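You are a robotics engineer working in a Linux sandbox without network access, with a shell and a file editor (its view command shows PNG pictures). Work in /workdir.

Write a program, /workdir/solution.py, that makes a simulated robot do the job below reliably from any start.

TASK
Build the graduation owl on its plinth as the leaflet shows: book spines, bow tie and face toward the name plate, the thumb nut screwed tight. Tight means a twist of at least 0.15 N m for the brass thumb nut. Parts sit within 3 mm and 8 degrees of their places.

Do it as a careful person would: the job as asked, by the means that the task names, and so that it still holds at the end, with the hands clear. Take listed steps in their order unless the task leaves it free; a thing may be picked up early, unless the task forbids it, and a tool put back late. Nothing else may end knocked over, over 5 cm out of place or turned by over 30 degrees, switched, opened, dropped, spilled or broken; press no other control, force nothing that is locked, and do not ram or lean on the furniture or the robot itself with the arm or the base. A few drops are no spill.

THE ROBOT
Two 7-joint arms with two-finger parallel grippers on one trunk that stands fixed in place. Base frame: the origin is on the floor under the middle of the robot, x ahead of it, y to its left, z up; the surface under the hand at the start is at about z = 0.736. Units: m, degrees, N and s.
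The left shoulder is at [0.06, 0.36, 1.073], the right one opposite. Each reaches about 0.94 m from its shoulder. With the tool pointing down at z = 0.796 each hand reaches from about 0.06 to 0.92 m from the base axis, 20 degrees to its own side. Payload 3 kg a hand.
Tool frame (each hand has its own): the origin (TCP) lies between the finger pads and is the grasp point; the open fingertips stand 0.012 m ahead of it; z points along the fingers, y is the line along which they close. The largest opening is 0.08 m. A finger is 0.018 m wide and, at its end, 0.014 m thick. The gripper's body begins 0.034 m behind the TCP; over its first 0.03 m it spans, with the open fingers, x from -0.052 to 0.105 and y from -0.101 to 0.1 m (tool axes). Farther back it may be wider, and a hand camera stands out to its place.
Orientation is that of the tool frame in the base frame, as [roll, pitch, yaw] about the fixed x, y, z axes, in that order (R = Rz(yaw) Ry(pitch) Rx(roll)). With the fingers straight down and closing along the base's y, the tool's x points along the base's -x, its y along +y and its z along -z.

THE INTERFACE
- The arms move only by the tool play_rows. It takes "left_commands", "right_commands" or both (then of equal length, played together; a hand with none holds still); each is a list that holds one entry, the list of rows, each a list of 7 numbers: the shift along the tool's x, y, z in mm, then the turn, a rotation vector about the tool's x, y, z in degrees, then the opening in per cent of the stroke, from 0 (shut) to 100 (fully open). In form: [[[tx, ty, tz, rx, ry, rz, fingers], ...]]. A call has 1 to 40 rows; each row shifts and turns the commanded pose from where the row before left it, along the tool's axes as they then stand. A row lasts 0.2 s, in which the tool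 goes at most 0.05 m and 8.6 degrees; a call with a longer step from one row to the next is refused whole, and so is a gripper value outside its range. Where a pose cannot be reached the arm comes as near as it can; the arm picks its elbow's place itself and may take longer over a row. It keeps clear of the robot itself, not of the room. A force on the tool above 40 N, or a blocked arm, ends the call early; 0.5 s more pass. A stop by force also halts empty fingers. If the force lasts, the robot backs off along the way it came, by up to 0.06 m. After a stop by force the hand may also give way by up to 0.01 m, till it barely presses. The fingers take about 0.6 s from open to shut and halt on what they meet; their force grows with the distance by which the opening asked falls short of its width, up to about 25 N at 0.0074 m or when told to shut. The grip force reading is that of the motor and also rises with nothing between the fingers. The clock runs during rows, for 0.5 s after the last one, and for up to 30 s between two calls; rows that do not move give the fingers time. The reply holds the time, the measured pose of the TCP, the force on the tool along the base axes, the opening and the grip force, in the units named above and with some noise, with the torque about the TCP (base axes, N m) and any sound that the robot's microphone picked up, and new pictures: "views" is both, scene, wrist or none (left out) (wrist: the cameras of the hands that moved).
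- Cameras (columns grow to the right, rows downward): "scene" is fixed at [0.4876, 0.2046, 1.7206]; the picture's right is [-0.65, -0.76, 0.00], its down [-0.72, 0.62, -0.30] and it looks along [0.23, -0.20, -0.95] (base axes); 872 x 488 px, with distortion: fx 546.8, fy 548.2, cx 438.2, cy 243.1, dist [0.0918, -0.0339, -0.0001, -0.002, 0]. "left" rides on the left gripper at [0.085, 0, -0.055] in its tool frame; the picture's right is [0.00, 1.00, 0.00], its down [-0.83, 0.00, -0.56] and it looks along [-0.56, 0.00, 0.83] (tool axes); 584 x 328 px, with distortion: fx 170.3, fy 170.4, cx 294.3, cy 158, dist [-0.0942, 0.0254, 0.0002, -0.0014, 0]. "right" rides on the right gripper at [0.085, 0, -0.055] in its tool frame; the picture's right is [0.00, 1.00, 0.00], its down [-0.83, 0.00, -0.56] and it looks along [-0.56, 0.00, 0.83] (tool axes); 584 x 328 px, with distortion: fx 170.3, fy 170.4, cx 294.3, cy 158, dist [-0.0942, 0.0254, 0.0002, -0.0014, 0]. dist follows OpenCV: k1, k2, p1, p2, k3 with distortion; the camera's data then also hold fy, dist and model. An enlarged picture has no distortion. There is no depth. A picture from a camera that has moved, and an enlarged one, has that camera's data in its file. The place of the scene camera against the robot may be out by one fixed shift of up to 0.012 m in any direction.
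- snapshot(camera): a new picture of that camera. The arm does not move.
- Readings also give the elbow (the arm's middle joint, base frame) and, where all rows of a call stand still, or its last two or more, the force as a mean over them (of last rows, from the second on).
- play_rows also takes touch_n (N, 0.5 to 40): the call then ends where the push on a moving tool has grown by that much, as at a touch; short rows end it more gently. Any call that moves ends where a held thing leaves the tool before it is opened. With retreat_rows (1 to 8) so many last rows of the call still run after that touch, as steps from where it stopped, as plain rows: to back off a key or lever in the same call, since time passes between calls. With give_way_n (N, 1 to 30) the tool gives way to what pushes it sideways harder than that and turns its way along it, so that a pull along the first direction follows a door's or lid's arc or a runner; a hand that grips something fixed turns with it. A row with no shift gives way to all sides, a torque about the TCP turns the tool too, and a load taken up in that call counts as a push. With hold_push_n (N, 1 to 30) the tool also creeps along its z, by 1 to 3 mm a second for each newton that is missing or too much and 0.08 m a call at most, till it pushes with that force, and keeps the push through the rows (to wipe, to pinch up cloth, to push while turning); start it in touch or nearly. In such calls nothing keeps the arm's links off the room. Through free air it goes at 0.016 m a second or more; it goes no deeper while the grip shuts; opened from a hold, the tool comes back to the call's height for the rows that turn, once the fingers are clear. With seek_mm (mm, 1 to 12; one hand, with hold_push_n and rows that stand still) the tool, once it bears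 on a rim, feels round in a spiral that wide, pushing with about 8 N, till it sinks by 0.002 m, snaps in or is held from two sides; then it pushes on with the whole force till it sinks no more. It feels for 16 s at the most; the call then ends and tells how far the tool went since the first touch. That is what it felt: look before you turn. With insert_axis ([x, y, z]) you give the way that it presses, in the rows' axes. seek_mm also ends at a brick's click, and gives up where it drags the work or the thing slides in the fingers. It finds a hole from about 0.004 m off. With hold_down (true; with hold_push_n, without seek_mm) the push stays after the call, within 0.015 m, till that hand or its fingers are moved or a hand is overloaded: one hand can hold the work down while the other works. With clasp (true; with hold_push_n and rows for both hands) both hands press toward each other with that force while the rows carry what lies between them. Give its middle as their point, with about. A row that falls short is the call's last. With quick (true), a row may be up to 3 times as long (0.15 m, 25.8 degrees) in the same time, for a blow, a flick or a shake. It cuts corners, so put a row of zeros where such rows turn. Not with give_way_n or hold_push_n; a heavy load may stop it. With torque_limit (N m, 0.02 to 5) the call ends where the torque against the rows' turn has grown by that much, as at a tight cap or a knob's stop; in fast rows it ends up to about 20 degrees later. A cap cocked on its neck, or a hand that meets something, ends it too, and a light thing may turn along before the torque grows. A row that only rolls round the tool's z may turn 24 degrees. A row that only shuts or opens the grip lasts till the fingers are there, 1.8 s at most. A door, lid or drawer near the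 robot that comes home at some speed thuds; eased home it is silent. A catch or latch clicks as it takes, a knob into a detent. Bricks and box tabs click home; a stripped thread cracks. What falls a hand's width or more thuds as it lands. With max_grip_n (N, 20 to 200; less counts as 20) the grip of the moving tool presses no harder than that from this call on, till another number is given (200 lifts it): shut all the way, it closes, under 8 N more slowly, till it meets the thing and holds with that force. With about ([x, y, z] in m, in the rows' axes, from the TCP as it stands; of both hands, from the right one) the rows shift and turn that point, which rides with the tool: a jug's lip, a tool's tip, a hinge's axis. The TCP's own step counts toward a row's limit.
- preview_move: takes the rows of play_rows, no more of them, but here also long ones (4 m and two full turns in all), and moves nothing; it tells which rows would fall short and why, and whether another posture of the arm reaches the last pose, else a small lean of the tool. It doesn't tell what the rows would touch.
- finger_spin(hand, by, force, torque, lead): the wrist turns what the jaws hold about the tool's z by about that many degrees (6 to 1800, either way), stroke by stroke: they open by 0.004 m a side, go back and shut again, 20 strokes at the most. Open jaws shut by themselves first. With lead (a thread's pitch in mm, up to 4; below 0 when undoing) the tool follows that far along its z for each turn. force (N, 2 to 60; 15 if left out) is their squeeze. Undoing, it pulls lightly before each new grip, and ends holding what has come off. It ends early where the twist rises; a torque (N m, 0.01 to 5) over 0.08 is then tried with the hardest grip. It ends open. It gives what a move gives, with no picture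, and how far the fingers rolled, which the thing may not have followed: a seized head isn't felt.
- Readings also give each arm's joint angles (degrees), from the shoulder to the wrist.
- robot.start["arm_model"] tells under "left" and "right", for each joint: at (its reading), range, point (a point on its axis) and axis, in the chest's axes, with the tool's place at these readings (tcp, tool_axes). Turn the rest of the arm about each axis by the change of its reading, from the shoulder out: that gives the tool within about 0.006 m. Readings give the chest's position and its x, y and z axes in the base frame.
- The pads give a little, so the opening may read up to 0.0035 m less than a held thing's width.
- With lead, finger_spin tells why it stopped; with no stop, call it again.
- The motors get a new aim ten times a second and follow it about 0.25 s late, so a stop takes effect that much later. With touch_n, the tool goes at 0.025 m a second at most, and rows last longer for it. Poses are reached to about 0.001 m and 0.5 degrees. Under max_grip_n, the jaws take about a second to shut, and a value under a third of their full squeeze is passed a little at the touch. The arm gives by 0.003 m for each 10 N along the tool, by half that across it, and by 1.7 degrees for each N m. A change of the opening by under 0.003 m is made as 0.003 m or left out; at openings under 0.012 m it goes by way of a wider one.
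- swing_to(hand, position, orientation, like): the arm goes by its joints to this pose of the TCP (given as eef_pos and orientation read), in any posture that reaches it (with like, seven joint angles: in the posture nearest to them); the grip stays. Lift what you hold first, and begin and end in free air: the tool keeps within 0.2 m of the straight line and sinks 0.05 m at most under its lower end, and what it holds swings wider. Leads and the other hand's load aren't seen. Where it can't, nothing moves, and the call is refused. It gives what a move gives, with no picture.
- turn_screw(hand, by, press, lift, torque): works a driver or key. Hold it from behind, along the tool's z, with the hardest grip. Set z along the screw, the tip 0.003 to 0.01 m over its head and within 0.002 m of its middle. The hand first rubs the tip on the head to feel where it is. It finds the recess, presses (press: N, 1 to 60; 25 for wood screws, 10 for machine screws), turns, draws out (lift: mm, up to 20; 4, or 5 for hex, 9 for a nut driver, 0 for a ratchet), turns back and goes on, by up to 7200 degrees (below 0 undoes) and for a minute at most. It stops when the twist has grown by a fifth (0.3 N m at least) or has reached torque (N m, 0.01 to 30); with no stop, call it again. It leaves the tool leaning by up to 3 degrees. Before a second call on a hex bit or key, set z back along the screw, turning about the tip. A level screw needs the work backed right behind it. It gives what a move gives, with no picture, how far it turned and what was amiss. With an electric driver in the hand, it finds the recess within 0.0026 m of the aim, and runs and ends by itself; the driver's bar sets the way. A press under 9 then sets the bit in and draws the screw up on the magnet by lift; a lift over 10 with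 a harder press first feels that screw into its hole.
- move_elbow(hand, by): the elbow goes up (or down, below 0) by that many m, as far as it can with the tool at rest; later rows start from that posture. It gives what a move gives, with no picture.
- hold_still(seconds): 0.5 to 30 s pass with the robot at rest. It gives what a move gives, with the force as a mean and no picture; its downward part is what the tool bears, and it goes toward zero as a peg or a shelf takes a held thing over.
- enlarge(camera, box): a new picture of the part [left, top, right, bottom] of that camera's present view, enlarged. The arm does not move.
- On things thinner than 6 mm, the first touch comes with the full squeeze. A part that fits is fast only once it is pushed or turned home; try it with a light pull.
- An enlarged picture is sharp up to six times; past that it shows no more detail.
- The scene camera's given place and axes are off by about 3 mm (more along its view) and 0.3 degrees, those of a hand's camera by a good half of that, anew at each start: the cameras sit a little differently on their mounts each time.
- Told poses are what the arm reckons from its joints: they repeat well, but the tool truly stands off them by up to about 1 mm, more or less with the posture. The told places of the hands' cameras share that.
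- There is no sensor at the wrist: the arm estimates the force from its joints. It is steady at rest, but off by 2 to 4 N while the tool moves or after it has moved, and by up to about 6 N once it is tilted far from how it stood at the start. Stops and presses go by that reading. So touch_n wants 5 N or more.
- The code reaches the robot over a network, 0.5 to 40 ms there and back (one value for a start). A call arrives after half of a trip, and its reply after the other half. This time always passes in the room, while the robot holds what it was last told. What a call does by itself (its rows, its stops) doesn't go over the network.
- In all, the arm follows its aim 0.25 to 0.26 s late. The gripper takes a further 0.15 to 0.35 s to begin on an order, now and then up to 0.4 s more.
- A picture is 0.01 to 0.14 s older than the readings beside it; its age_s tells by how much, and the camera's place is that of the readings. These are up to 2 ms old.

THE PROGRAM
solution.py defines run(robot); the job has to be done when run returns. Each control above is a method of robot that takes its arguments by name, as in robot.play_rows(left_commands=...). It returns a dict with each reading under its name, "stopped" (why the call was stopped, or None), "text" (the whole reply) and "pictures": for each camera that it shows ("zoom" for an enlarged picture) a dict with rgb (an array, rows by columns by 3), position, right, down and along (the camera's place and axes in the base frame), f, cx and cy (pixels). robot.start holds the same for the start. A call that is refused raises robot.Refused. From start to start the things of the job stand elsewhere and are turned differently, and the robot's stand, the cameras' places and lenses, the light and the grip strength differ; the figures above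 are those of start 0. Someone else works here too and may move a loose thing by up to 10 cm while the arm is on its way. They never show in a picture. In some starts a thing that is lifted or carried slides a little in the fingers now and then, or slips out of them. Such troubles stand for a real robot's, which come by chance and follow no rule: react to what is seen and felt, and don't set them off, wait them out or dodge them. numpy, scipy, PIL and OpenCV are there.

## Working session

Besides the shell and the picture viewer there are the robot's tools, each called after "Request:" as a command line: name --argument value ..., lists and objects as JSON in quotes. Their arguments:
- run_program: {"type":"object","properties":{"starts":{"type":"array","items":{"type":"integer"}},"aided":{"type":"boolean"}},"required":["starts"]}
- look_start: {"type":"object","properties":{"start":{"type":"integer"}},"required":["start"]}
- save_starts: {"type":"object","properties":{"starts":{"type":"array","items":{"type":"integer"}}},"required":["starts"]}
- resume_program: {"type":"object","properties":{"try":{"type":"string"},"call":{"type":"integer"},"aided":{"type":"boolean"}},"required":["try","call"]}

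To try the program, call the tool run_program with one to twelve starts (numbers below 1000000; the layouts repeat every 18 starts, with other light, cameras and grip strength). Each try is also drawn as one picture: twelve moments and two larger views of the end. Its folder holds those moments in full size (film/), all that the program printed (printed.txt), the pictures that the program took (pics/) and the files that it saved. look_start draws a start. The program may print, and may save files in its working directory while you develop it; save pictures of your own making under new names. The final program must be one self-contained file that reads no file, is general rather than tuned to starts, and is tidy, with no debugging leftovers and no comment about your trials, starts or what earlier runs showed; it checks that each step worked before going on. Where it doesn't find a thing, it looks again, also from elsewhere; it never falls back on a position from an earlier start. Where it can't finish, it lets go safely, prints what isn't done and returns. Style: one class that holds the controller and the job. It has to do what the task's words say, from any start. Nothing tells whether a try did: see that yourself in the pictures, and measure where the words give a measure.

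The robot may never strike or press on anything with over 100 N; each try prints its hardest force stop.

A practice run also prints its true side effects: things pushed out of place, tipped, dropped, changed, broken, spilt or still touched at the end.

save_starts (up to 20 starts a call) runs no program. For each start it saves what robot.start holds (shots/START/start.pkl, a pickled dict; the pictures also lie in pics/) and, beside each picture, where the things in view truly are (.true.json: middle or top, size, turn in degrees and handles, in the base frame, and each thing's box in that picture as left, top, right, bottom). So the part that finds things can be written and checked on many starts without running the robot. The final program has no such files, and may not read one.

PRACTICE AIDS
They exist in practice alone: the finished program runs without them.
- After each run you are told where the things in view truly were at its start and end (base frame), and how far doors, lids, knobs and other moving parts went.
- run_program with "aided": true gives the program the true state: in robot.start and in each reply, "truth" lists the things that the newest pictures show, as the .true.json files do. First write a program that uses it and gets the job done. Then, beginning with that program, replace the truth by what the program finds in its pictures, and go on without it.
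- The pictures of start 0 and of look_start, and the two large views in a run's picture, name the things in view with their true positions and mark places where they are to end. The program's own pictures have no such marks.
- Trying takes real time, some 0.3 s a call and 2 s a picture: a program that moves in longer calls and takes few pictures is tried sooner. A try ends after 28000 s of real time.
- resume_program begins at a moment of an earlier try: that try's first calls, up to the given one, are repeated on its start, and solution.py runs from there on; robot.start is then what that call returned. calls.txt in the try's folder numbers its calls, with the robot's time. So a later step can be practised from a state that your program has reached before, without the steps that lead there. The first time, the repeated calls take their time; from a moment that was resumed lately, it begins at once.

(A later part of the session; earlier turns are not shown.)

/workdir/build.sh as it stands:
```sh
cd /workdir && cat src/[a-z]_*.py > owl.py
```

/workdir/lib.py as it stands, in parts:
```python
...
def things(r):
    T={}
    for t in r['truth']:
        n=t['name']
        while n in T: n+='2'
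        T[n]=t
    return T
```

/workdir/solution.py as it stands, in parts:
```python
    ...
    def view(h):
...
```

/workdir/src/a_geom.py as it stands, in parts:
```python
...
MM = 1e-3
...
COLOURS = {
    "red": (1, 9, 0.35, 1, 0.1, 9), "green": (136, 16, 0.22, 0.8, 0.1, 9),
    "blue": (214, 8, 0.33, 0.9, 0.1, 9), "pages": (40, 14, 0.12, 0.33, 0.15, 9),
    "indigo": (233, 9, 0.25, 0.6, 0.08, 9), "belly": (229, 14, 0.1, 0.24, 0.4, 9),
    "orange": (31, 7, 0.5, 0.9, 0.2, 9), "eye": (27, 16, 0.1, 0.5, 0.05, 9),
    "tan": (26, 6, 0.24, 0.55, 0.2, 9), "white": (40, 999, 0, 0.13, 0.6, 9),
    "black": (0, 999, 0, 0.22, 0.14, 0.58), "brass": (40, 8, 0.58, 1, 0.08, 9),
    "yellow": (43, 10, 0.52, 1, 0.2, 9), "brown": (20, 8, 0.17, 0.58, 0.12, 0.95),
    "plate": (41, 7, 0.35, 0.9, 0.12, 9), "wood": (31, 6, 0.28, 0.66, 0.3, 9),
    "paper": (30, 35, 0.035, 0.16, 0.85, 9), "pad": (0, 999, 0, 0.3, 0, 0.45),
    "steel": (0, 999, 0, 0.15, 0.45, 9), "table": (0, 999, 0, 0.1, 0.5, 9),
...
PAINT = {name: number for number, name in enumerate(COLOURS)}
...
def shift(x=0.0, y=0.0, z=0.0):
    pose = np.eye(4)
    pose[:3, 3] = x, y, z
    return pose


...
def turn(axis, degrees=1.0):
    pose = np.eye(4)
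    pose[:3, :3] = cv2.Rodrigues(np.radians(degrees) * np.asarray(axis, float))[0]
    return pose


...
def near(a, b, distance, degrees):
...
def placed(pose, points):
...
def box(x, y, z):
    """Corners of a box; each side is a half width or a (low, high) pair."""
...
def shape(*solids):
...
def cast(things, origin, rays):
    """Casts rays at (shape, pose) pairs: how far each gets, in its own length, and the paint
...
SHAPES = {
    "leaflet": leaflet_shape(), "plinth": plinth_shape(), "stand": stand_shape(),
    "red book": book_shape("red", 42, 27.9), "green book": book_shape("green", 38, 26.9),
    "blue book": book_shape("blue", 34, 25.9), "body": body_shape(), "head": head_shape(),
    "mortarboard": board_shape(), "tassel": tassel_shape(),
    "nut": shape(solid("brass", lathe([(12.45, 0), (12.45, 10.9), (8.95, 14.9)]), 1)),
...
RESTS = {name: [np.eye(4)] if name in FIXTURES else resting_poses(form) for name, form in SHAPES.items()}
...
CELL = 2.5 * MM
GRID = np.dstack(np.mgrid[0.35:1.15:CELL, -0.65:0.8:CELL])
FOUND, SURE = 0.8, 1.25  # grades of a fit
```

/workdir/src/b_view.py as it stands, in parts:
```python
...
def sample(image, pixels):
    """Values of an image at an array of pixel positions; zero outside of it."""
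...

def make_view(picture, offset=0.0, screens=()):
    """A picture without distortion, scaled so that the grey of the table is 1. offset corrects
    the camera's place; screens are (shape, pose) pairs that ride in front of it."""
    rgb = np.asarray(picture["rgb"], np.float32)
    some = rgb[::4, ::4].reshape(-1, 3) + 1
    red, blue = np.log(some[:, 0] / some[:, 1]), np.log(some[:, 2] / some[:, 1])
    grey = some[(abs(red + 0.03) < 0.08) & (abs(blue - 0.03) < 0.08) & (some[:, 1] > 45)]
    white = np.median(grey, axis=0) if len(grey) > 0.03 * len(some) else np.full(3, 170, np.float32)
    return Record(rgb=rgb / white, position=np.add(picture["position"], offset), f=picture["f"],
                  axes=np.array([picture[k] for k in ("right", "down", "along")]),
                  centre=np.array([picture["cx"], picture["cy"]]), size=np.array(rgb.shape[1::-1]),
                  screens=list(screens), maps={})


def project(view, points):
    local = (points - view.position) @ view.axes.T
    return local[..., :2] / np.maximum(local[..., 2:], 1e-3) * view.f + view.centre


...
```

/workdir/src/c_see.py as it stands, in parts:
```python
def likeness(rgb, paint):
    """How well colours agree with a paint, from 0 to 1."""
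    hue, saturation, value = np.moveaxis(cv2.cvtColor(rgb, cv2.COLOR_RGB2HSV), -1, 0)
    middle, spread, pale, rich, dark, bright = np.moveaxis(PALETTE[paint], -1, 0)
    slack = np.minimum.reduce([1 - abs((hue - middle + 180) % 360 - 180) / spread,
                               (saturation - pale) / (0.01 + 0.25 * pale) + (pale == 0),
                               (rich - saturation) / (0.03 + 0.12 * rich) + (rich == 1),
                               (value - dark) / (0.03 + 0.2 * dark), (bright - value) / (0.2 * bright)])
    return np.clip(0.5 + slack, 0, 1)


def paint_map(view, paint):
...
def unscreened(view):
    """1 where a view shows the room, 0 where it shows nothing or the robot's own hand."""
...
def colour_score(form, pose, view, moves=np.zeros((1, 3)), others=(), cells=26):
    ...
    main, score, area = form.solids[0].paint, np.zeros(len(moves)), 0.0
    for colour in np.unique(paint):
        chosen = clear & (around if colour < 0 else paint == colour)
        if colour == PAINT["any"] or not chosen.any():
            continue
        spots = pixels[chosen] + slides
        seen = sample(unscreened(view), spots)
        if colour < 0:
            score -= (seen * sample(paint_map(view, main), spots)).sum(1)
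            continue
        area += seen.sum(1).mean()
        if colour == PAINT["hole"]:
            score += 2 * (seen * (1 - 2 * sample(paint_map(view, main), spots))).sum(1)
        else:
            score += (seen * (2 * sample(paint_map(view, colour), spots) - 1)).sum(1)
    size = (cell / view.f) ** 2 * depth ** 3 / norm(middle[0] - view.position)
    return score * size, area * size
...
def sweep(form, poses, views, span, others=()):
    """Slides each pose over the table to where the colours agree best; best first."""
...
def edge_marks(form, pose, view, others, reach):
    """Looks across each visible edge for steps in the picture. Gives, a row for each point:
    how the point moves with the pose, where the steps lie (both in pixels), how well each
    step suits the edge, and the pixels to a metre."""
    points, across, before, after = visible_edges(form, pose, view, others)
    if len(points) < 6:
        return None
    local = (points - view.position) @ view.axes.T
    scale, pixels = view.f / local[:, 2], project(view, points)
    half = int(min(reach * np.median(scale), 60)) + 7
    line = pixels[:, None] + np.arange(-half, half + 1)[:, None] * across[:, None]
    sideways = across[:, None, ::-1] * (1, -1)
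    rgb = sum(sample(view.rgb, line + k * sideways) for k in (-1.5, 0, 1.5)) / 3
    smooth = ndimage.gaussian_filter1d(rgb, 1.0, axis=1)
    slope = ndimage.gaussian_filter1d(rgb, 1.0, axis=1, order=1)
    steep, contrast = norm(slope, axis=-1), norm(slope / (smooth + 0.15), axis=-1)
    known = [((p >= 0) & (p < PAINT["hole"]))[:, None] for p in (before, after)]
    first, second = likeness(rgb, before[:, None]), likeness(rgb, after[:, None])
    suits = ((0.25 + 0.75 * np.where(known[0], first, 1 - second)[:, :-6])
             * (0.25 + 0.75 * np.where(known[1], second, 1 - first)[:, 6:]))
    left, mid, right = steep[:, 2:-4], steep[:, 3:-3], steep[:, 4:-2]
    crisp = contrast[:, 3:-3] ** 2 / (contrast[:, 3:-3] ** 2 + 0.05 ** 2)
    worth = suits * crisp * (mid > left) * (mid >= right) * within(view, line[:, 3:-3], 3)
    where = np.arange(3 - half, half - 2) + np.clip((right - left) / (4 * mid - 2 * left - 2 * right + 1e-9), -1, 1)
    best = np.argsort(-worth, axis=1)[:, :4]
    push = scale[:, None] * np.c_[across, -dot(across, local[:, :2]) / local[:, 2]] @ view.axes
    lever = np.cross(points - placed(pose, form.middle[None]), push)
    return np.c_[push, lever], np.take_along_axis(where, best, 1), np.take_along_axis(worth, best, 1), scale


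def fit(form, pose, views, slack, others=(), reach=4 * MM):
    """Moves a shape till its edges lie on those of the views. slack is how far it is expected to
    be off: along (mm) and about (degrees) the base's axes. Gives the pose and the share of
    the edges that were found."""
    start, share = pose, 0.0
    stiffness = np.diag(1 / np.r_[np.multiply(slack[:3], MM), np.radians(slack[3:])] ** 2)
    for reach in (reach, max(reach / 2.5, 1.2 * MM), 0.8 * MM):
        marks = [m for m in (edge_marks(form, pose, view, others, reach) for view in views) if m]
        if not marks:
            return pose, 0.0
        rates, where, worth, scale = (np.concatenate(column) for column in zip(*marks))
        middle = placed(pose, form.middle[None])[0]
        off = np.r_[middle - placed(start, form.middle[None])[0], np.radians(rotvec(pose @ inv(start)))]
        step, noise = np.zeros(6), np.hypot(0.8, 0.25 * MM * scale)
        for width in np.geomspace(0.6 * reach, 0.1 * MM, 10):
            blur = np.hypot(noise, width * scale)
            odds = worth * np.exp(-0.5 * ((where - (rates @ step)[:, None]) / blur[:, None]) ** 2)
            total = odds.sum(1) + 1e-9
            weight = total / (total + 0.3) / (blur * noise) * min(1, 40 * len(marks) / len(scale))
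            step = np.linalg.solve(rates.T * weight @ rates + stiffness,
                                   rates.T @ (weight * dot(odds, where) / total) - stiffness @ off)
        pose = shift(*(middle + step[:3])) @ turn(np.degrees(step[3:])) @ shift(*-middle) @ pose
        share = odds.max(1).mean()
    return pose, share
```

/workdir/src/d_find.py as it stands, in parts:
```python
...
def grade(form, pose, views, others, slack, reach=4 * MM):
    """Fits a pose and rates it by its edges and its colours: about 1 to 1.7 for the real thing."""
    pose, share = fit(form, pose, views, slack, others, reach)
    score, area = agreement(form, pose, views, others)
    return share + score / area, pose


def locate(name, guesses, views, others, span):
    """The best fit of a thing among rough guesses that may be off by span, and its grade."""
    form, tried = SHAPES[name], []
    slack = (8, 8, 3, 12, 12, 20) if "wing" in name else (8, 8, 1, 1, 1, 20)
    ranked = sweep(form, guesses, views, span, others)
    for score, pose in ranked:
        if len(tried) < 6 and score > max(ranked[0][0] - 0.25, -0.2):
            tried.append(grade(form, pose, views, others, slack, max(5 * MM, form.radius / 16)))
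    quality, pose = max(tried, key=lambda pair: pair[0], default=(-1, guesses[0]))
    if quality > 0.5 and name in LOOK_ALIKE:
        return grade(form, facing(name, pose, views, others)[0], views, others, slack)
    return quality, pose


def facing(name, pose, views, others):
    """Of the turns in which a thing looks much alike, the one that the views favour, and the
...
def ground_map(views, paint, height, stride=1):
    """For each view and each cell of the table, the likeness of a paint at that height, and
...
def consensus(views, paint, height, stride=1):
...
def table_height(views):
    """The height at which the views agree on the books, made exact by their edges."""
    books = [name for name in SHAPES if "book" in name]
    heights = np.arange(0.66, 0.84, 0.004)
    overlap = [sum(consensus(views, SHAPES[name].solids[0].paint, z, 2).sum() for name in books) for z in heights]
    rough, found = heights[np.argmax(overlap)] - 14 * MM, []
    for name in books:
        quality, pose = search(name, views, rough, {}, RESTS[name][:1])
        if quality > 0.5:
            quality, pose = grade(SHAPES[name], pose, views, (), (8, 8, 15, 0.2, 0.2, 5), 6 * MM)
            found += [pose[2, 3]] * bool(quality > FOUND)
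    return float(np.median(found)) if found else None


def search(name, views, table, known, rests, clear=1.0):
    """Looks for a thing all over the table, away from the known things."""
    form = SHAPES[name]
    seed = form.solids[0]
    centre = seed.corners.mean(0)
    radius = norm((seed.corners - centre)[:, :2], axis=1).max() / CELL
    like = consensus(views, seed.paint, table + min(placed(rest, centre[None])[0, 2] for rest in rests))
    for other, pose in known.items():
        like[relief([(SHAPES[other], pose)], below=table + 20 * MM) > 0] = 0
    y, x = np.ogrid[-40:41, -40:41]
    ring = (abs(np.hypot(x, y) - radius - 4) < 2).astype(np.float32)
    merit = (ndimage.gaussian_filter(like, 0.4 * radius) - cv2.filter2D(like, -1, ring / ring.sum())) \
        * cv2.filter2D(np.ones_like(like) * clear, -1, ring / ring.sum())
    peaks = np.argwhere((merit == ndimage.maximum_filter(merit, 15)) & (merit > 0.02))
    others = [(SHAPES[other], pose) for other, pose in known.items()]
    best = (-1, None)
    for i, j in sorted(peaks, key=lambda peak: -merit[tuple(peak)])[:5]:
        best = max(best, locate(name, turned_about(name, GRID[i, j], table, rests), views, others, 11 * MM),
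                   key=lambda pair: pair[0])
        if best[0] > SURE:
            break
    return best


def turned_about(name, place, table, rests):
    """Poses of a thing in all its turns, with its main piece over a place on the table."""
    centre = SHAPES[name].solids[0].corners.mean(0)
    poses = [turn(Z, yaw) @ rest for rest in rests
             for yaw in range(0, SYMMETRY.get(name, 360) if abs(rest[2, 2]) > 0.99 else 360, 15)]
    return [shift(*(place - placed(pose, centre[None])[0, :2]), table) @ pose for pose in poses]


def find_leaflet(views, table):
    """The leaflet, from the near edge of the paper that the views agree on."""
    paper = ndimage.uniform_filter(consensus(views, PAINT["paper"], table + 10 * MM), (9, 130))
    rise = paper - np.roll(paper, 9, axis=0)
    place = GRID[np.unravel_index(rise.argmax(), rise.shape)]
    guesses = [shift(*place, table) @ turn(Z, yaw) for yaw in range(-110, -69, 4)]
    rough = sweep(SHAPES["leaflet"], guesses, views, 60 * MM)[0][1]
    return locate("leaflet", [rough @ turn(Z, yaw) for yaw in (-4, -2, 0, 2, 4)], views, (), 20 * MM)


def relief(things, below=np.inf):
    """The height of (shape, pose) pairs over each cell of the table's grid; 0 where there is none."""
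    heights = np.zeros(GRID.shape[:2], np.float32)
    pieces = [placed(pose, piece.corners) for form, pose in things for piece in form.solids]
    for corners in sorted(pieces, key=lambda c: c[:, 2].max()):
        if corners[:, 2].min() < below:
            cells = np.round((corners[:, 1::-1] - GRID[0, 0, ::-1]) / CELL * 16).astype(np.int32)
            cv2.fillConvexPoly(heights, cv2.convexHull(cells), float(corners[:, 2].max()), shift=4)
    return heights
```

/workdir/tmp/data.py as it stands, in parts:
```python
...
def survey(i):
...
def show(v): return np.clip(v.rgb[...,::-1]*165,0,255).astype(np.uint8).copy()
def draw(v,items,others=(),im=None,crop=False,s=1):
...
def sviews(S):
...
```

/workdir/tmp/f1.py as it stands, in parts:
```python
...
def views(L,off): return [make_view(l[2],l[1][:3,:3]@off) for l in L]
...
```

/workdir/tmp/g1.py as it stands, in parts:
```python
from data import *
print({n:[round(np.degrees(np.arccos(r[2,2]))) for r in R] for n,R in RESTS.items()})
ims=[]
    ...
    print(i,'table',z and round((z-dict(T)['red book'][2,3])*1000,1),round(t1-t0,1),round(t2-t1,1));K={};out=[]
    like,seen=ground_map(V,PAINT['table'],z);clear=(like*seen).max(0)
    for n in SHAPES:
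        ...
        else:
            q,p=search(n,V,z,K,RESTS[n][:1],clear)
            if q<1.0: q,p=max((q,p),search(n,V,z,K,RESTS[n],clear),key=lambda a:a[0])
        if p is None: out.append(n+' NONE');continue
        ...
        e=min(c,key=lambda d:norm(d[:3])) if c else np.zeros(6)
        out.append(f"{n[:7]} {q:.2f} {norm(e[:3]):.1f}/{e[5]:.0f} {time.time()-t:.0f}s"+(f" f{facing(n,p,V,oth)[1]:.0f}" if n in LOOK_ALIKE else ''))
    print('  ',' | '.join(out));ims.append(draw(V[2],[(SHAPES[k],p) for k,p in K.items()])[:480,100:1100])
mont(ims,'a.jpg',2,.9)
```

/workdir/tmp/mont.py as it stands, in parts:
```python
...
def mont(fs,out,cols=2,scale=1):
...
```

View /workdir/tmp/a.jpg

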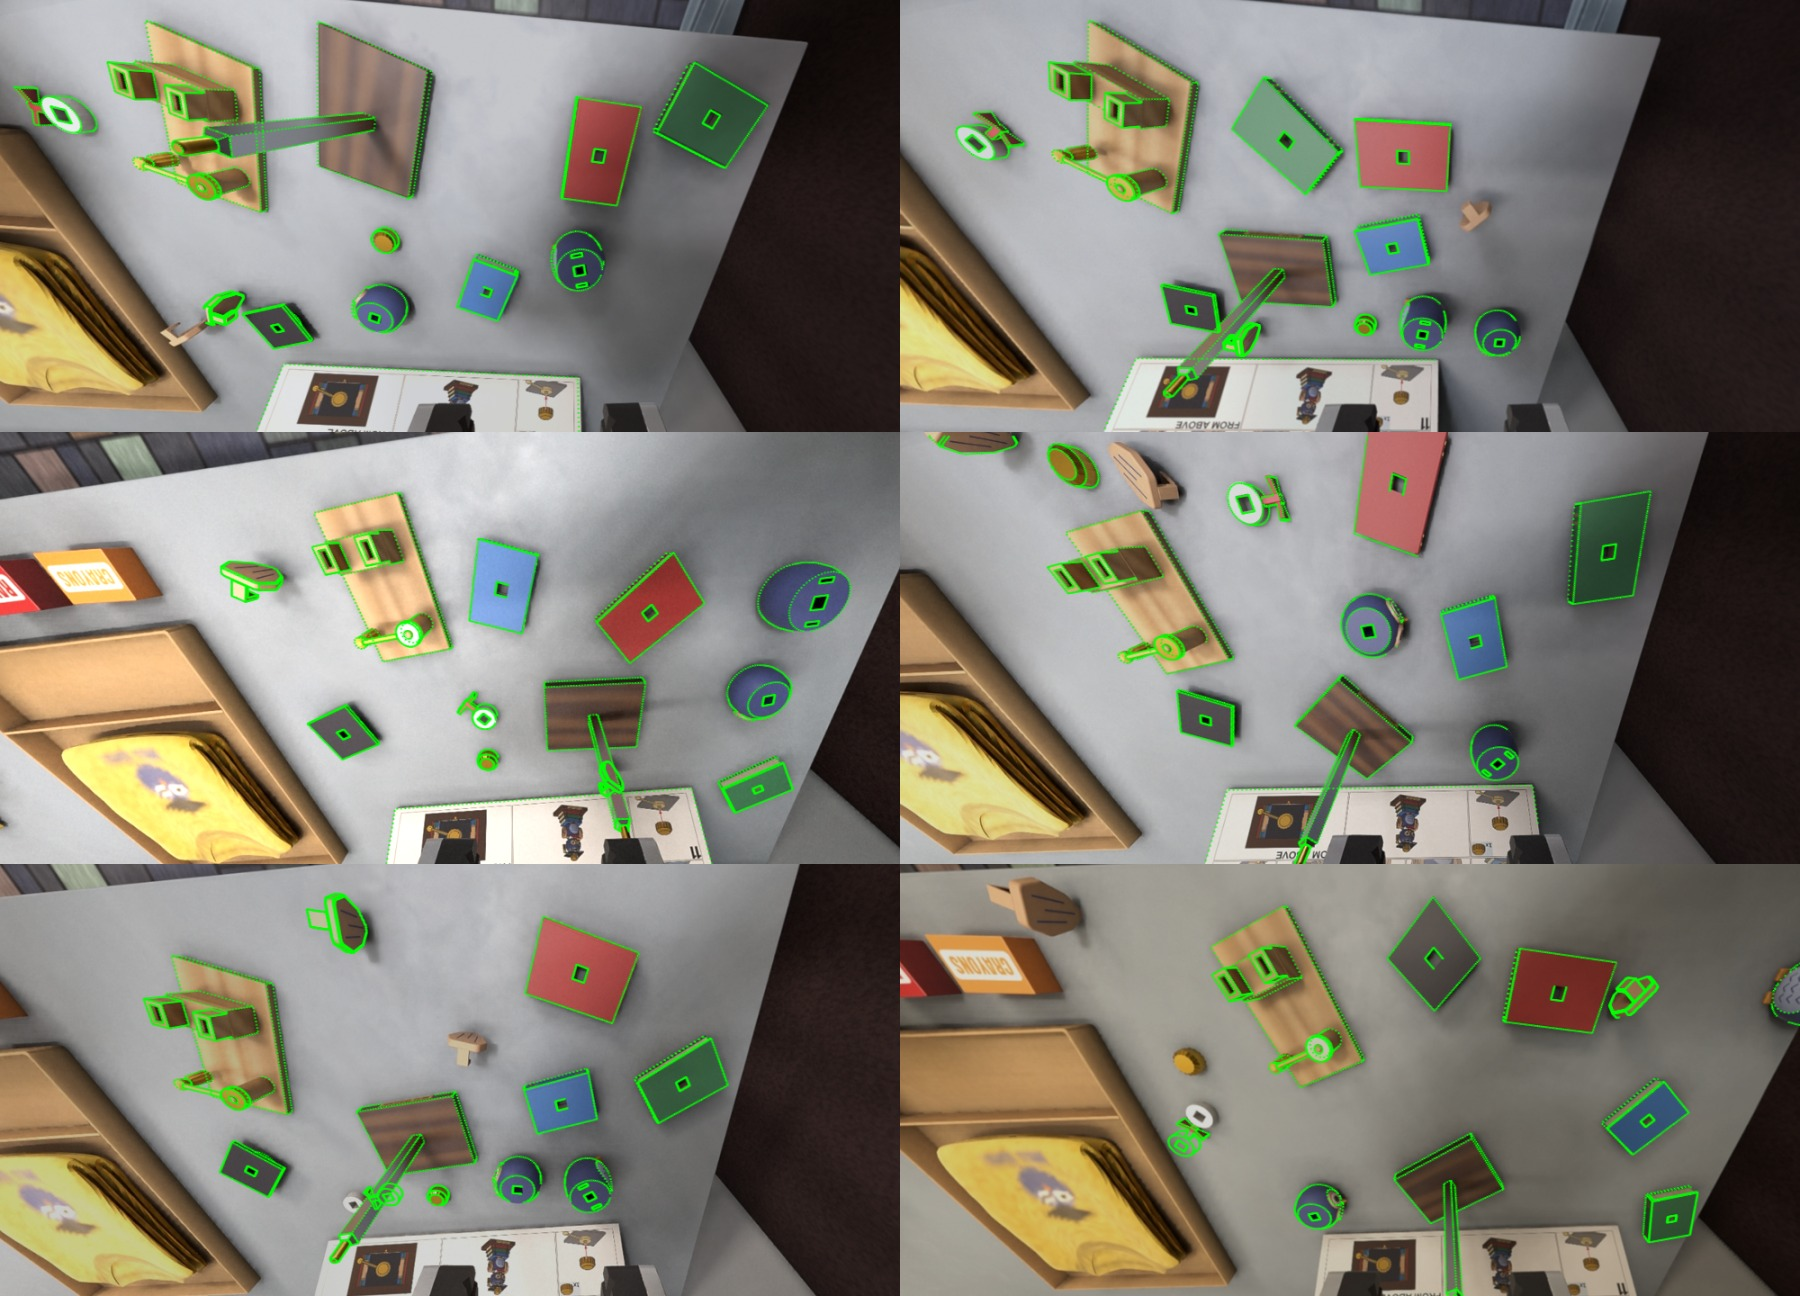

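```bash
cd /workdir/src && python - <<'E'
def sub(f,a,b):
    s=open(f).read(); assert a in s,(f,a); open(f,'w').write(s.replace(a,b))
s=open('b_view.py').read();a=s.index('def make_view');b=s.index('def project')
s=s[:a]+'''def make_view(picture, offset=0.0, screens=(), tint=None):
    """A picture without distortion, scaled so that the grey of the table is 1. offset corrects the
    camera's place, screens are (shape, pose) pairs in front of it, tint is its usual colour cast."""
    rgb = np.asarray(picture["rgb"], np.float32)
    some = cv2.blur(rgb, (3, 3))[::4, ::4].reshape(-1, 3) + 1
    chroma = np.log(some[:, ::2] / some[:, 1:2])
    usable = (some.min(1) > 45) & (some.max(1) < 250)
    windows = (0.25, 0.15, 0.1, 0.06, 0.06) if tint is None else (0.08, 0.06)
    tint, grey = np.array([-0.03, 0.03]) if tint is None else tint, 190
    for window in windows:
        plain = usable & (norm(chroma - tint, axis=1) < window)
        if plain.mean() > 0.03:
            tint, grey = np.median(chroma[plain], axis=0), np.median(some[plain, 1])
    white = np.float32(grey * np.exp([tint[0], 0, tint[1]]))
    return Record(rgb=rgb / white, tint=tint, position=np.add(picture["position"], offset), f=picture["f"],
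                  axes=np.array([picture[k] for k in ("right", "down", "along")]),
                  centre=np.array([picture["cx"], picture["cy"]]), size=np.array(rgb.shape[1::-1]),
                  screens=list(screens), maps={})


'''+s[b:];open('b_view.py','w').write(s)
sub('c_see.py',"np.take_along_axis(worth, best, 1), scale\n","np.take_along_axis(worth, best, 1), scale, noise\n")
sub('c_see.py',"    return np.c_[push, lever], np.take","    noise = np.sqrt(0.8 ** 2 + (0.002 * view.f) ** 2 + (0.2 * MM * scale) ** 2)\n    return np.c_[push, lever], np.take")
sub('c_see.py',"rates, where, worth, scale = (","rates, where, worth, scale, noise = (")
sub('c_see.py',"step, noise = np.zeros(6), np.hypot(0.8, 0.25 * MM * scale)","step = np.zeros(6)")
sub('c_see.py',"step suits the edge, and the pixels to a metre.","step suits the edge, the pixels to a metre and the error to expect in pixels.")
sub('d_find.py','''        if len(tried) < 6 and score > max(ranked[0][0] - 0.25, -0.2):
            tried.append(grade(form, pose, views, others, slack, max(5 * MM, form.radius / 16)))
''','''        if len(tried) < 6 and score > max(ranked[0][0] - 0.3, -0.3) and not any(near(pose, p, 1, 20) for p in starts):
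            starts.append(pose)
            tried.append(grade(form, pose, views, others, slack, max(5 * MM, form.radius / 16)))
''')
sub('d_find.py',"form, tried = SHAPES[name], []","form, tried, starts = SHAPES[name], [], []")
sub('d_find.py','''    for other, pose in known.items():
        like[relief([(SHAPES[other], pose)], below=table + 20 * MM) > 0] = 0
''','''    others = [(SHAPES[other], pose) for other, pose in known.items()]
    like[widen(relief(others, below=table + 20 * MM), 10 * MM) > 0] = 0
''')
sub('d_find.py','''    others = [(SHAPES[other], pose) for other, pose in known.items()]
    best = (-1, None)
    for i, j in sorted(peaks, key=lambda peak: -merit[tuple(peak)])[:5]:
        best = max(best, locate(name, turned_about(name, GRID[i, j], table, rests), views, others, 11 * MM),
                   key=lambda pair: pair[0])
        if best[0] > SURE:
            break
    return best
''','''    best = (-1, None)
    for i, j in sorted(peaks, key=lambda peak: -merit[tuple(peak)])[:4]:
        closest = best_views(views, np.r_[GRID[i, j], table + 15 * MM])
        quality, pose = locate(name, turned_about(name, GRID[i, j], table, rests), closest, others, 11 * MM)
        middle = placed(pose, form.middle[None])
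        if quality > best[0] and all(norm(placed(p, f.middle[None]) - middle) > 15 * MM for f, p in others):
            best = quality, pose
        if best[0] > SURE:
            break
    return best


def best_views(views, point, count=3):
    """The nearest views that show a point."""
    showing = [view for view in views if sample(unscreened(view), project(view, point + box(1, 1, 1) * 15 * MM)).mean() > 0.7]
    return sorted(showing, key=lambda view: norm(view.position - point))[:count] or views[:1]
''')
s=open('d_find.py').read();a=s.index('def find_leaflet');b=s.index('def relief')
s=s[:a]+'''def find_leaflet(views, table):
    """The leaflet, from the near edges of paper-coloured areas that the views agree on."""
    paper = ndimage.uniform_filter(consensus(views, PAINT["paper"], table + 10 * MM), (9, 130))
    rise = paper - np.roll(paper, 9, axis=0)
    peaks = np.argwhere((rise == ndimage.maximum_filter(rise, 50)) & (rise > 0))
    found = [(-1, None)]
    for peak in sorted(map(tuple, peaks), key=lambda peak: -rise[peak])[:4]:
        guesses = [shift(*GRID[peak], table) @ turn(Z, yaw) for yaw in range(-110, -69, 4)]
        rough = sweep(SHAPES["leaflet"], guesses, views, 60 * MM)[0][1]
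        found.append(locate("leaflet", [rough @ turn(Z, yaw) for yaw in (-4, -2, 0, 2, 4)], views, (), 20 * MM))
    return max(found, key=lambda pair: pair[0])


def widen(heights, margin):
    size = 2 * int(round(margin / CELL)) + 1
    return cv2.dilate(heights, cv2.getStructuringElement(cv2.MORPH_ELLIPSE, (size, size)))


'''+s[b:];open('d_find.py','w').write(s)
sub('a_geom.py','"red": (1, 9, 0.35, 1, 0.1, 9), "green": (136, 16, 0.22,','"red": (1, 9, 0.28, 1, 0.1, 9), "green": (136, 18, 0.16,')
sub('a_geom.py','"blue": (214, 8, 0.33,','"blue": (213, 8, 0.28,')
sub('a_geom.py','"indigo": (233, 9, 0.25,','"indigo": (233, 10, 0.21,')
sub('a_geom.py','FOUND, SURE = 0.8, 1.25','FOUND, SURE = 0.75, 1.05')
sub('c_see.py','slack = np.minimum.reduce([1 - abs((hue - middle + 180) % 360 - 180) / spread,','slack = np.minimum.reduce([1.2 - abs((hue - middle + 180) % 360 - 180) / spread,')
E
cd /workdir && sh build.sh && cd tmp && python - <<'E'
s=open('g1.py').read()
s=s.replace("print({n:[round","#").replace("K[n]=p;","K[n]=p;V3=best_views(V,p[:3,3]+.015*Z);").replace("facing(n,p,V,oth)","facing(n,p,V3,oth)").replace('''f"{n[:7]} {q:.2f}''','''f"{n[:7]} {q:.2f}({fit(SHAPES[n],p,V3,[.1]*6,oth)[1]:.2f})''').replace('q<1.0','q<.9')
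open('g1.py','w').write(s)
from data import *
for i in (0,5):
    S,T=survey(i)
    for h,tool,op,full,tiles in S['views'][2:]:
        t=make_view(full).tint;print(i,h,t,*[make_view(x,tint=t).tint for x in tiles])
E
time python g1.py
```

```text
0 left [ 0.01 -0.01] [-0.    0.01] [-0.    0.02] [-0.    0.01] [-0.  0.] [0. 0.] [ 0.01 -0.01]
0 right [-0.01 -0.01] [-0.01 -0.  ] [-0.02  0.01] [-0.03  0.02] [-0.02 -0.01] [-0.01  0.  ] [-0.02  0.02]
5 left [ 0.03 -0.08] [ 0.02 -0.06] [ 0.02 -0.06] [ 0.03 -0.08] [ 0.02 -0.07] [ 0.02 -0.07] [ 0.03 -0.08]
5 right [ 0.02 -0.04] [ 0.02 -0.04] [ 0.02 -0.03] [ 0.01 -0.03] [ 0.02 -0.04] [ 0.02 -0.04] [ 0.02 -0.03]
0 table -1.8 1.0 2.2
   leaflet 0.85(0.61) 5.0/0 0s | plinth 1.31(0.56) 1.9/-0 0s f572 | stand 1.35(0.55) 1.9/0 0s | red boo 1.41(0.53) 1.7/-0 0s f1148 | green b 1.27(0.44) 1.8/-1 0s f403 | blue bo 1.25(0.50) 1.6/0 0s f566 | body 1.15(0.42) 1.8/0 1s f2220 | head 1.10(0.40) 2.8/4 1s f1729 | mortarb 1.15(0.48) 3.0/90 0s | tassel 1.11(0.59) 1.3/-0 0s | nut 1.09(0.58) 1.9/2 0s | collar 1.49(0.50) 2.0/0 0s | wing 0.90(0.34) 2.4/1 6s | second  0.87(0.35) 2.2/-1 6s
1 table -0.3 0.9 2.1
   leaflet 0.85(0.66) 4.2/0 0s | plinth 1.45(0.60) 2.1/0 0s f785 | stand 1.18(0.53) 1.1/0 0s | red boo 1.52(0.61) 0.9/0 0s f432 | green b 1.43(0.55) 1.8/0 0s f446 | blue bo 1.13(0.42) 1.5/-0 0s f38 | body 1.04(0.38) 1.7/-0 1s f1505 | head 1.18(0.38) 1.9/5 0s f793 | mortarb 1.46(0.66) 1.6/90 0s | tassel 0.90(0.53) 1.6/0 0s | nut 1.08(0.63) 1.4/52 0s | collar 1.37(0.45) 1.8/0 0s | wing 1.29(0.47) 2.2/0 0s | second  0.91(0.38) 1.4/-1 1s
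2 table 0.5 0.9 1.9
   leaflet 1.26(0.83) 0.0/0 0s | plinth 1.49(0.65) 1.6/-0 0s f993 | stand 1.39(0.57) 0.8/0 0s | red boo 1.45(0.58) 1.4/0 0s f865 | green b 1.18(0.50) 3.9/0 0s f2811 | blue bo 1.42(0.57) 1.2/0 0s f650 | body 1.24(0.44) 0.6/-0 1s f3103 | head 1.23(0.44) 1.5/2 0s f761 | mortarb 1.15(0.51) 1.7/-90 0s | tassel 1.01(0.51) 1.4/0 0s | nut 1.24(0.69) 2.3/-65 0s | collar 1.41(0.48) 1.2/-0 0s | wing 1.09(0.43) 1.8/1 0s | second  1.16(0.48) 2.0/1 1s
3 table 1.2 0.8 2.1
   leaflet 1.10(0.65) 5.9/0 0s | plinth 1.43(0.59) 3.0/-0 0s f920 | stand 1.12(0.46) 3.0/-0 0s | red boo 1.44(0.55) 2.7/0 0s f888 | green b 1.38(0.53) 2.2/0 0s f1047 | blue bo 1.27(0.48) 2.4/-0 0s f862 | body 1.24(0.45) 2.6/0 1s f3500 | head 1.18(0.53) 2.4/2 1s f1506 | mortarb 1.39(0.58) 2.8/89 0s | tassel 0.81(0.47) 2.6/-0 0s | nut 0.80(0.55) 13.2/1 2s | collar 1.43(0.47) 2.2/-1 0s | wing 0.68(0.14) 436.0/12 5s | second  0.81(0.18) 433.6/105 5s
4 table -2.1 0.9 2.1
   leaflet 0.76(0.05) 571.1/-19 0s | plinth 1.39(0.55) 1.8/-0 0s f941 | stand 1.11(0.45) 2.0/0 0s | red boo 1.54(0.62) 1.8/1 0s f491 | green b 1.25(0.46) 2.4/0 0s f1437 | blue bo 1.45(0.61) 2.2/0 0s f909 | body 1.20(0.46) 3.2/1 1s f1759 | head 1.18(0.43) 2.3/-7 1s f876 | mortarb 1.39(0.55) 2.7/90 0s | tassel 0.87(0.51) 1.4/-0 0s | nut 1.02(0.62) 1.9/-147 0s | collar 1.40(0.46) 2.9/-1 0s | wing 0.96(0.45) 1.9/-1 1s | second  0.93(0.43) 1.1/-1 1s
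5 table -0.7 0.9 2.1
   leaflet 1.09(0.71) 0.0/0 0s | plinth 1.45(0.58) 2.6/0 0s f1123 | stand 1.35(0.51) 1.8/0 0s | red boo 1.38(0.51) 3.3/1 0s f269 | green b 1.22(0.51) 5.5/0 0s f938 | blue bo 1.24(0.52) 3.6/-0 0s f1675 | body 1.32(0.54) 3.1/-1 1s f2024 | head 1.08(0.36) 3.1/2 0s f938 | mortarb 0.95(0.43) 3.2/-180 0s | tassel 0.88(0.43) 2.3/-0 0s | nut 0.93(0.25) 530.2/-175 0s | collar 1.34(0.38) 1.7/-1 0s | wing 1.41(0.52) 1.9/0 1s | second  0.99(0.39) 4.0/1 1s
real	1m18.177s
user	1m27.855s
sys	0m0.591s
```

```bash
cd /workdir && cat > tmp/ed.py <<'E'
import os
os.chdir('/workdir/src')
def sub(f,a,b):
    s=open(f).read(); assert a in s,(f,a); open(f,'w').write(s.replace(a,b))
def between(f,a,b,new):
    s=open(f).read(); i=s.index(a); j=s.index(b,i+1) if b else len(s); open(f,'w').write(s[:i]+new+s[j:])
def build(): os.system('sh /workdir/build.sh')
E
cd tmp && python - <<'E'
from ed import *
sub('c_see.py',"score -= (seen * sample(paint_map(view, main), spots)).sum(1)","score -= (seen * sample(paint_map(view, main), spots)).sum(1) * (paint >= 0).sum() / around.sum()")
sub('d_find.py',"return share + score / area, pose","return 1.5 * share + 0.6 * score / area, pose")
build()
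E
cd /workdir/tmp; cat > g2.py <<'E'
from data import *
ims=[]
for i,p,h in((5,'brass',.008),(3,'tan',.012),(4,'paper',.01)):
    S,T=survey(i);V=sviews(S);z=dict(T)['red book'][2,3]
    like,seen=ground_map(V,PAINT['table'],z)
    c=consensus(V,PAINT[p],z+h)
    pts=np.dstack([GRID,np.full(GRID.shape[:2],z)])
    a=sum(sample(show(v),project(v,pts))*s[...,None] for v,s in zip(V,seen))/np.maximum(seen.sum(0),1)[...,None]
    ims+=[x[::-1,::-1].astype(np.uint8).copy() for x in (a,np.dstack([c]*3)*255,np.dstack([(like*seen).max(0),(like*seen).sum(0)/np.maximum(seen.sum(0),1),(like*seen).sum(0)/np.maximum(seen.sum(0),1)])*255)]
mont(ims,'a.jpg',3)
E
python g2.py
```

```text
(no output)
```

View /workdir/tmp/a.jpg

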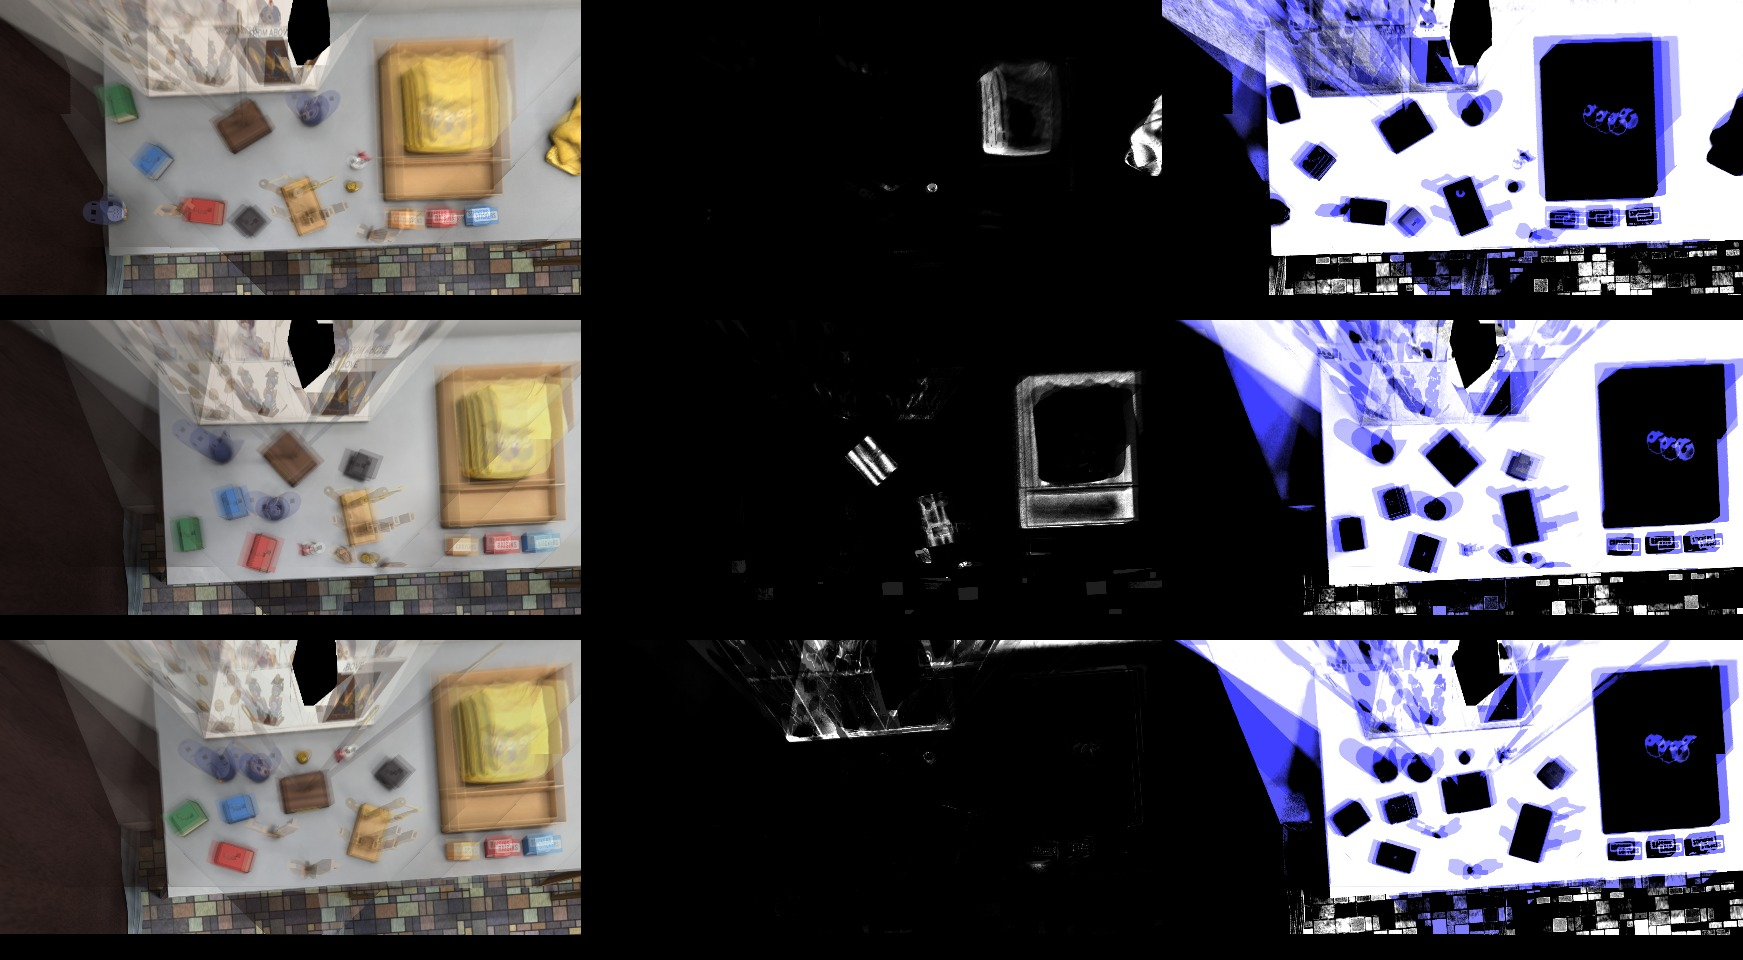

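```bash
cd /workdir/tmp && python - <<'E'
from ed import *
between('d_find.py','def search(','    others = [','''def map_table(views, height):
    """The table's height and maps of it: what some view shows bare, what is surely bare table,
    what is covered by something bulky or lies beyond the table, and the whole top."""
    like, seen = ground_map(views, PAINT["table"], height)
    clear = (like * seen).max(0)
    bulky = cv2.morphologyEx(np.uint8(clear < 0.5), cv2.MORPH_OPEN, np.ones((44, 44)))
    bulky = ndimage.binary_fill_holes(cv2.morphologyEx(bulky, cv2.MORPH_CLOSE, np.ones((44, 44))))
    patches = ndimage.label(widen(np.uint8(clear < 0.5), 12 * MM) == 0)[0]
    bare = widen(np.uint8(patches == 1 + np.bincount(patches.ravel(), minlength=2)[1:].argmax()), 12 * MM)
    top = cv2.morphologyEx(bare, cv2.MORPH_CLOSE, np.ones((1, 200)), borderValue=0)
    return Record(z=height, clear=clear, bare=bare > 0, bulky=widen(np.uint8(bulky), 8 * MM) > 0, top=top > 0)


def search(name, views, table, known, rests):
    """Looks for a thing all over the table, away from the known things."""
    form = SHAPES[name]
    seed = form.solids[0]
    centre = seed.corners.mean(0)
    radius = norm((seed.corners - centre)[:, :2], axis=1).max() / CELL
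    like = consensus(views, seed.paint, table.z + np.median([placed(r, centre[None])[0, 2] for r in rests]))
    like[table.bulky] = 0
''')
sub('d_find.py',"* cv2.filter2D(np.ones_like(like) * clear, -1, ring / ring.sum())","* cv2.filter2D(table.clear, -1, ring / ring.sum()) ** 2")
sub('d_find.py',"like[widen(relief(others, below=table + 20 * MM)","like[widen(relief(others, below=table.z + 20 * MM)")
sub('d_find.py',"np.r_[GRID[i, j], table + 15 * MM]","np.r_[GRID[i, j], table.z + 15 * MM]")
sub('d_find.py',"turned_about(name, GRID[i, j], table, rests)","turned_about(name, GRID[i, j], table.z, rests)")
sub('d_find.py',"rough, found = heights[np.argmax(overlap)] - 14 * MM, []","rough, found = map_table(views, heights[np.argmax(overlap)] - 14 * MM), []")
sub('d_find.py','table + 10 * MM), (9, 130))','table + 10 * MM) ** 0.3, (9, 130))')
sub('a_geom.py','"paper": (30, 35, 0.035,','"paper": (30, 35, 0.025,')
sub('a_geom.py','"brass": (40, 8, 0.58,','"brass": (40, 8, 0.5,')
sub('a_geom.py','"yellow": (43, 10, 0.52,','"yellow": (43, 10, 0.48,')
build()
s=open('../tmp/g1.py').read()
s=s.replace("like,seen=ground_map(V,PAINT['table'],z);clear=(like*seen).max(0)","tb=map_table(V,z)").replace("V,z,K,RESTS[n][:1],clear","V,tb,K,RESTS[n][:1]").replace("q,p=max((q,p),search(n,V,z,K,RESTS[n],clear)","q,p=max((q+.1,p),search(n,V,tb,K,RESTS[n][1:])").replace('q<.9','q<.8')
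s=s.replace("ims.append(draw(V[2],[(SHAPES[k],p) for k,p in K.items()])[:480,100:1100])","ims.append(np.uint8(np.dstack([tb.bare,tb.top,tb.bulky])[::-1,::-1]*255).copy())")
open('../tmp/g1.py','w').write(s)
E
time python g1.py
```

```text
0 table -1.8 1.0 2.2
   leaflet 1.05(0.65) 5.0/0 1s | plinth 1.29(0.56) 1.9/-0 0s f570 | stand 1.30(0.55) 1.9/0 0s | red boo 1.32(0.53) 1.7/-0 0s f1165 | green b 1.16(0.44) 1.8/-1 0s f402 | blue bo 1.20(0.50) 1.6/0 0s f588 | body 1.07(0.41) 1.8/0 1s f2192 | head 1.02(0.40) 2.8/4 1s f1718 | mortarb 1.02(0.48) 3.0/90 0s | tassel 1.27(0.59) 1.3/-0 0s | nut 1.31(0.61) 1.9/2 0s | collar 1.34(0.50) 2.0/0 0s | wing 0.83(0.34) 2.4/1 1s | second  0.82(0.35) 2.6/-1 1s
1 table -0.3 1.0 2.2
   leaflet 0.98(0.66) 4.2/0 0s | plinth 1.41(0.60) 2.1/0 0s f785 | stand 1.18(0.53) 1.1/0 0s | red boo 1.46(0.61) 0.9/0 0s f434 | green b 1.35(0.55) 1.8/0 0s f470 | blue bo 1.06(0.42) 1.5/-0 0s f47 | body 0.97(0.38) 1.7/-0 1s f1503 | head 1.07(0.38) 1.9/5 0s f785 | mortarb 1.37(0.66) 1.6/90 0s | tassel 1.19(0.57) 1.6/0 0s | nut 1.38(0.67) 1.4/52 0s | collar 1.23(0.45) 1.8/0 0s | wing 1.19(0.47) 2.2/0 0s | second  0.89(0.38) 1.3/-1 1s
2 table 0.5 0.9 2.1
   leaflet 1.44(0.83) 0.0/0 0s | plinth 1.49(0.66) 1.6/-0 0s f993 | stand 1.35(0.57) 0.8/0 0s | red boo 1.40(0.58) 1.3/0 0s f868 | green b 1.16(0.50) 3.9/0 0s f2835 | blue bo 1.36(0.57) 1.2/0 0s f646 | body 1.14(0.44) 0.6/-0 1s f3101 | head 1.14(0.44) 1.5/2 1s f765 | mortarb 1.09(0.51) 1.7/-90 0s | tassel 1.10(0.48) 1.4/0 0s | nut 1.49(0.72) 2.3/-65 0s | collar 1.28(0.48) 1.2/-0 0s | wing 1.12(0.48) 2.0/1 0s | second  1.04(0.43) 1.8/1 1s
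3 table 1.2 0.9 2.3
   leaflet 1.21(0.64) 6.0/0 0s | plinth 1.41(0.60) 3.0/-0 0s f917 | stand 1.08(0.46) 3.0/-0 0s | red boo 1.36(0.55) 2.7/0 0s f886 | green b 1.31(0.53) 2.2/0 0s f1056 | blue bo 1.20(0.48) 2.5/-0 0s f858 | body 1.15(0.45) 2.6/0 1s f3484 | head 1.19(0.53) 2.4/2 1s f1506 | mortarb 1.27(0.58) 2.8/89 0s | tassel 1.04(0.49) 2.6/-0 0s | nut 0.99(0.54) 2.6/82 0s | collar 1.28(0.47) 2.2/-1 0s | wing 0.75(0.40) 0.4/-1 5s | second  0.48(0.17) 77.7/-105 5s
4 table -2.1 1.0 2.1
   leaflet 0.44(0.08) 562.2/-23 0s | plinth 1.34(0.56) 1.8/-0 0s f941 | stand 1.07(0.45) 2.0/0 0s | red boo 1.48(0.62) 1.8/1 0s f514 | green b 1.17(0.46) 2.4/0 0s f1455 | blue bo 1.42(0.61) 2.2/0 0s f966 | body 1.13(0.46) 3.2/1 1s f1759 | head 1.10(0.43) 2.3/-7 1s f875 | mortarb 1.25(0.55) 2.7/90 0s | tassel 1.10(0.52) 1.4/-0 0s | nut 1.33(0.65) 1.9/-147 0s | collar 1.23(0.46) 2.9/-1 0s | wing 0.99(0.45) 1.9/-1 1s | second  0.95(0.43) 1.1/-1 1s
5 table -0.7 0.9 2.2
   leaflet 1.27(0.71) 0.0/0 0s | plinth 1.43(0.60) 2.6/0 0s f1124 | stand 1.26(0.51) 1.8/0 0s | red boo 1.29(0.51) 3.3/1 0s f271 | green b 1.20(0.51) 5.5/0 0s f960 | blue bo 1.21(0.52) 3.6/-0 0s f1679 | body 1.28(0.54) 3.1/-1 1s f2024 | head 0.99(0.38) 3.0/-5 1s f830 | mortarb 0.90(0.43) 3.2/-180 0s | tassel 1.00(0.41) 2.3/-0 0s | nut 0.92(0.47) 2.3/-173 0s | collar 1.15(0.38) 1.7/-1 0s | wing 1.31(0.52) 1.9/0 1s | second  0.94(0.39) 4.0/1 1s
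real	1m5.497s
user	1m14.679s
sys	0m0.601s
```

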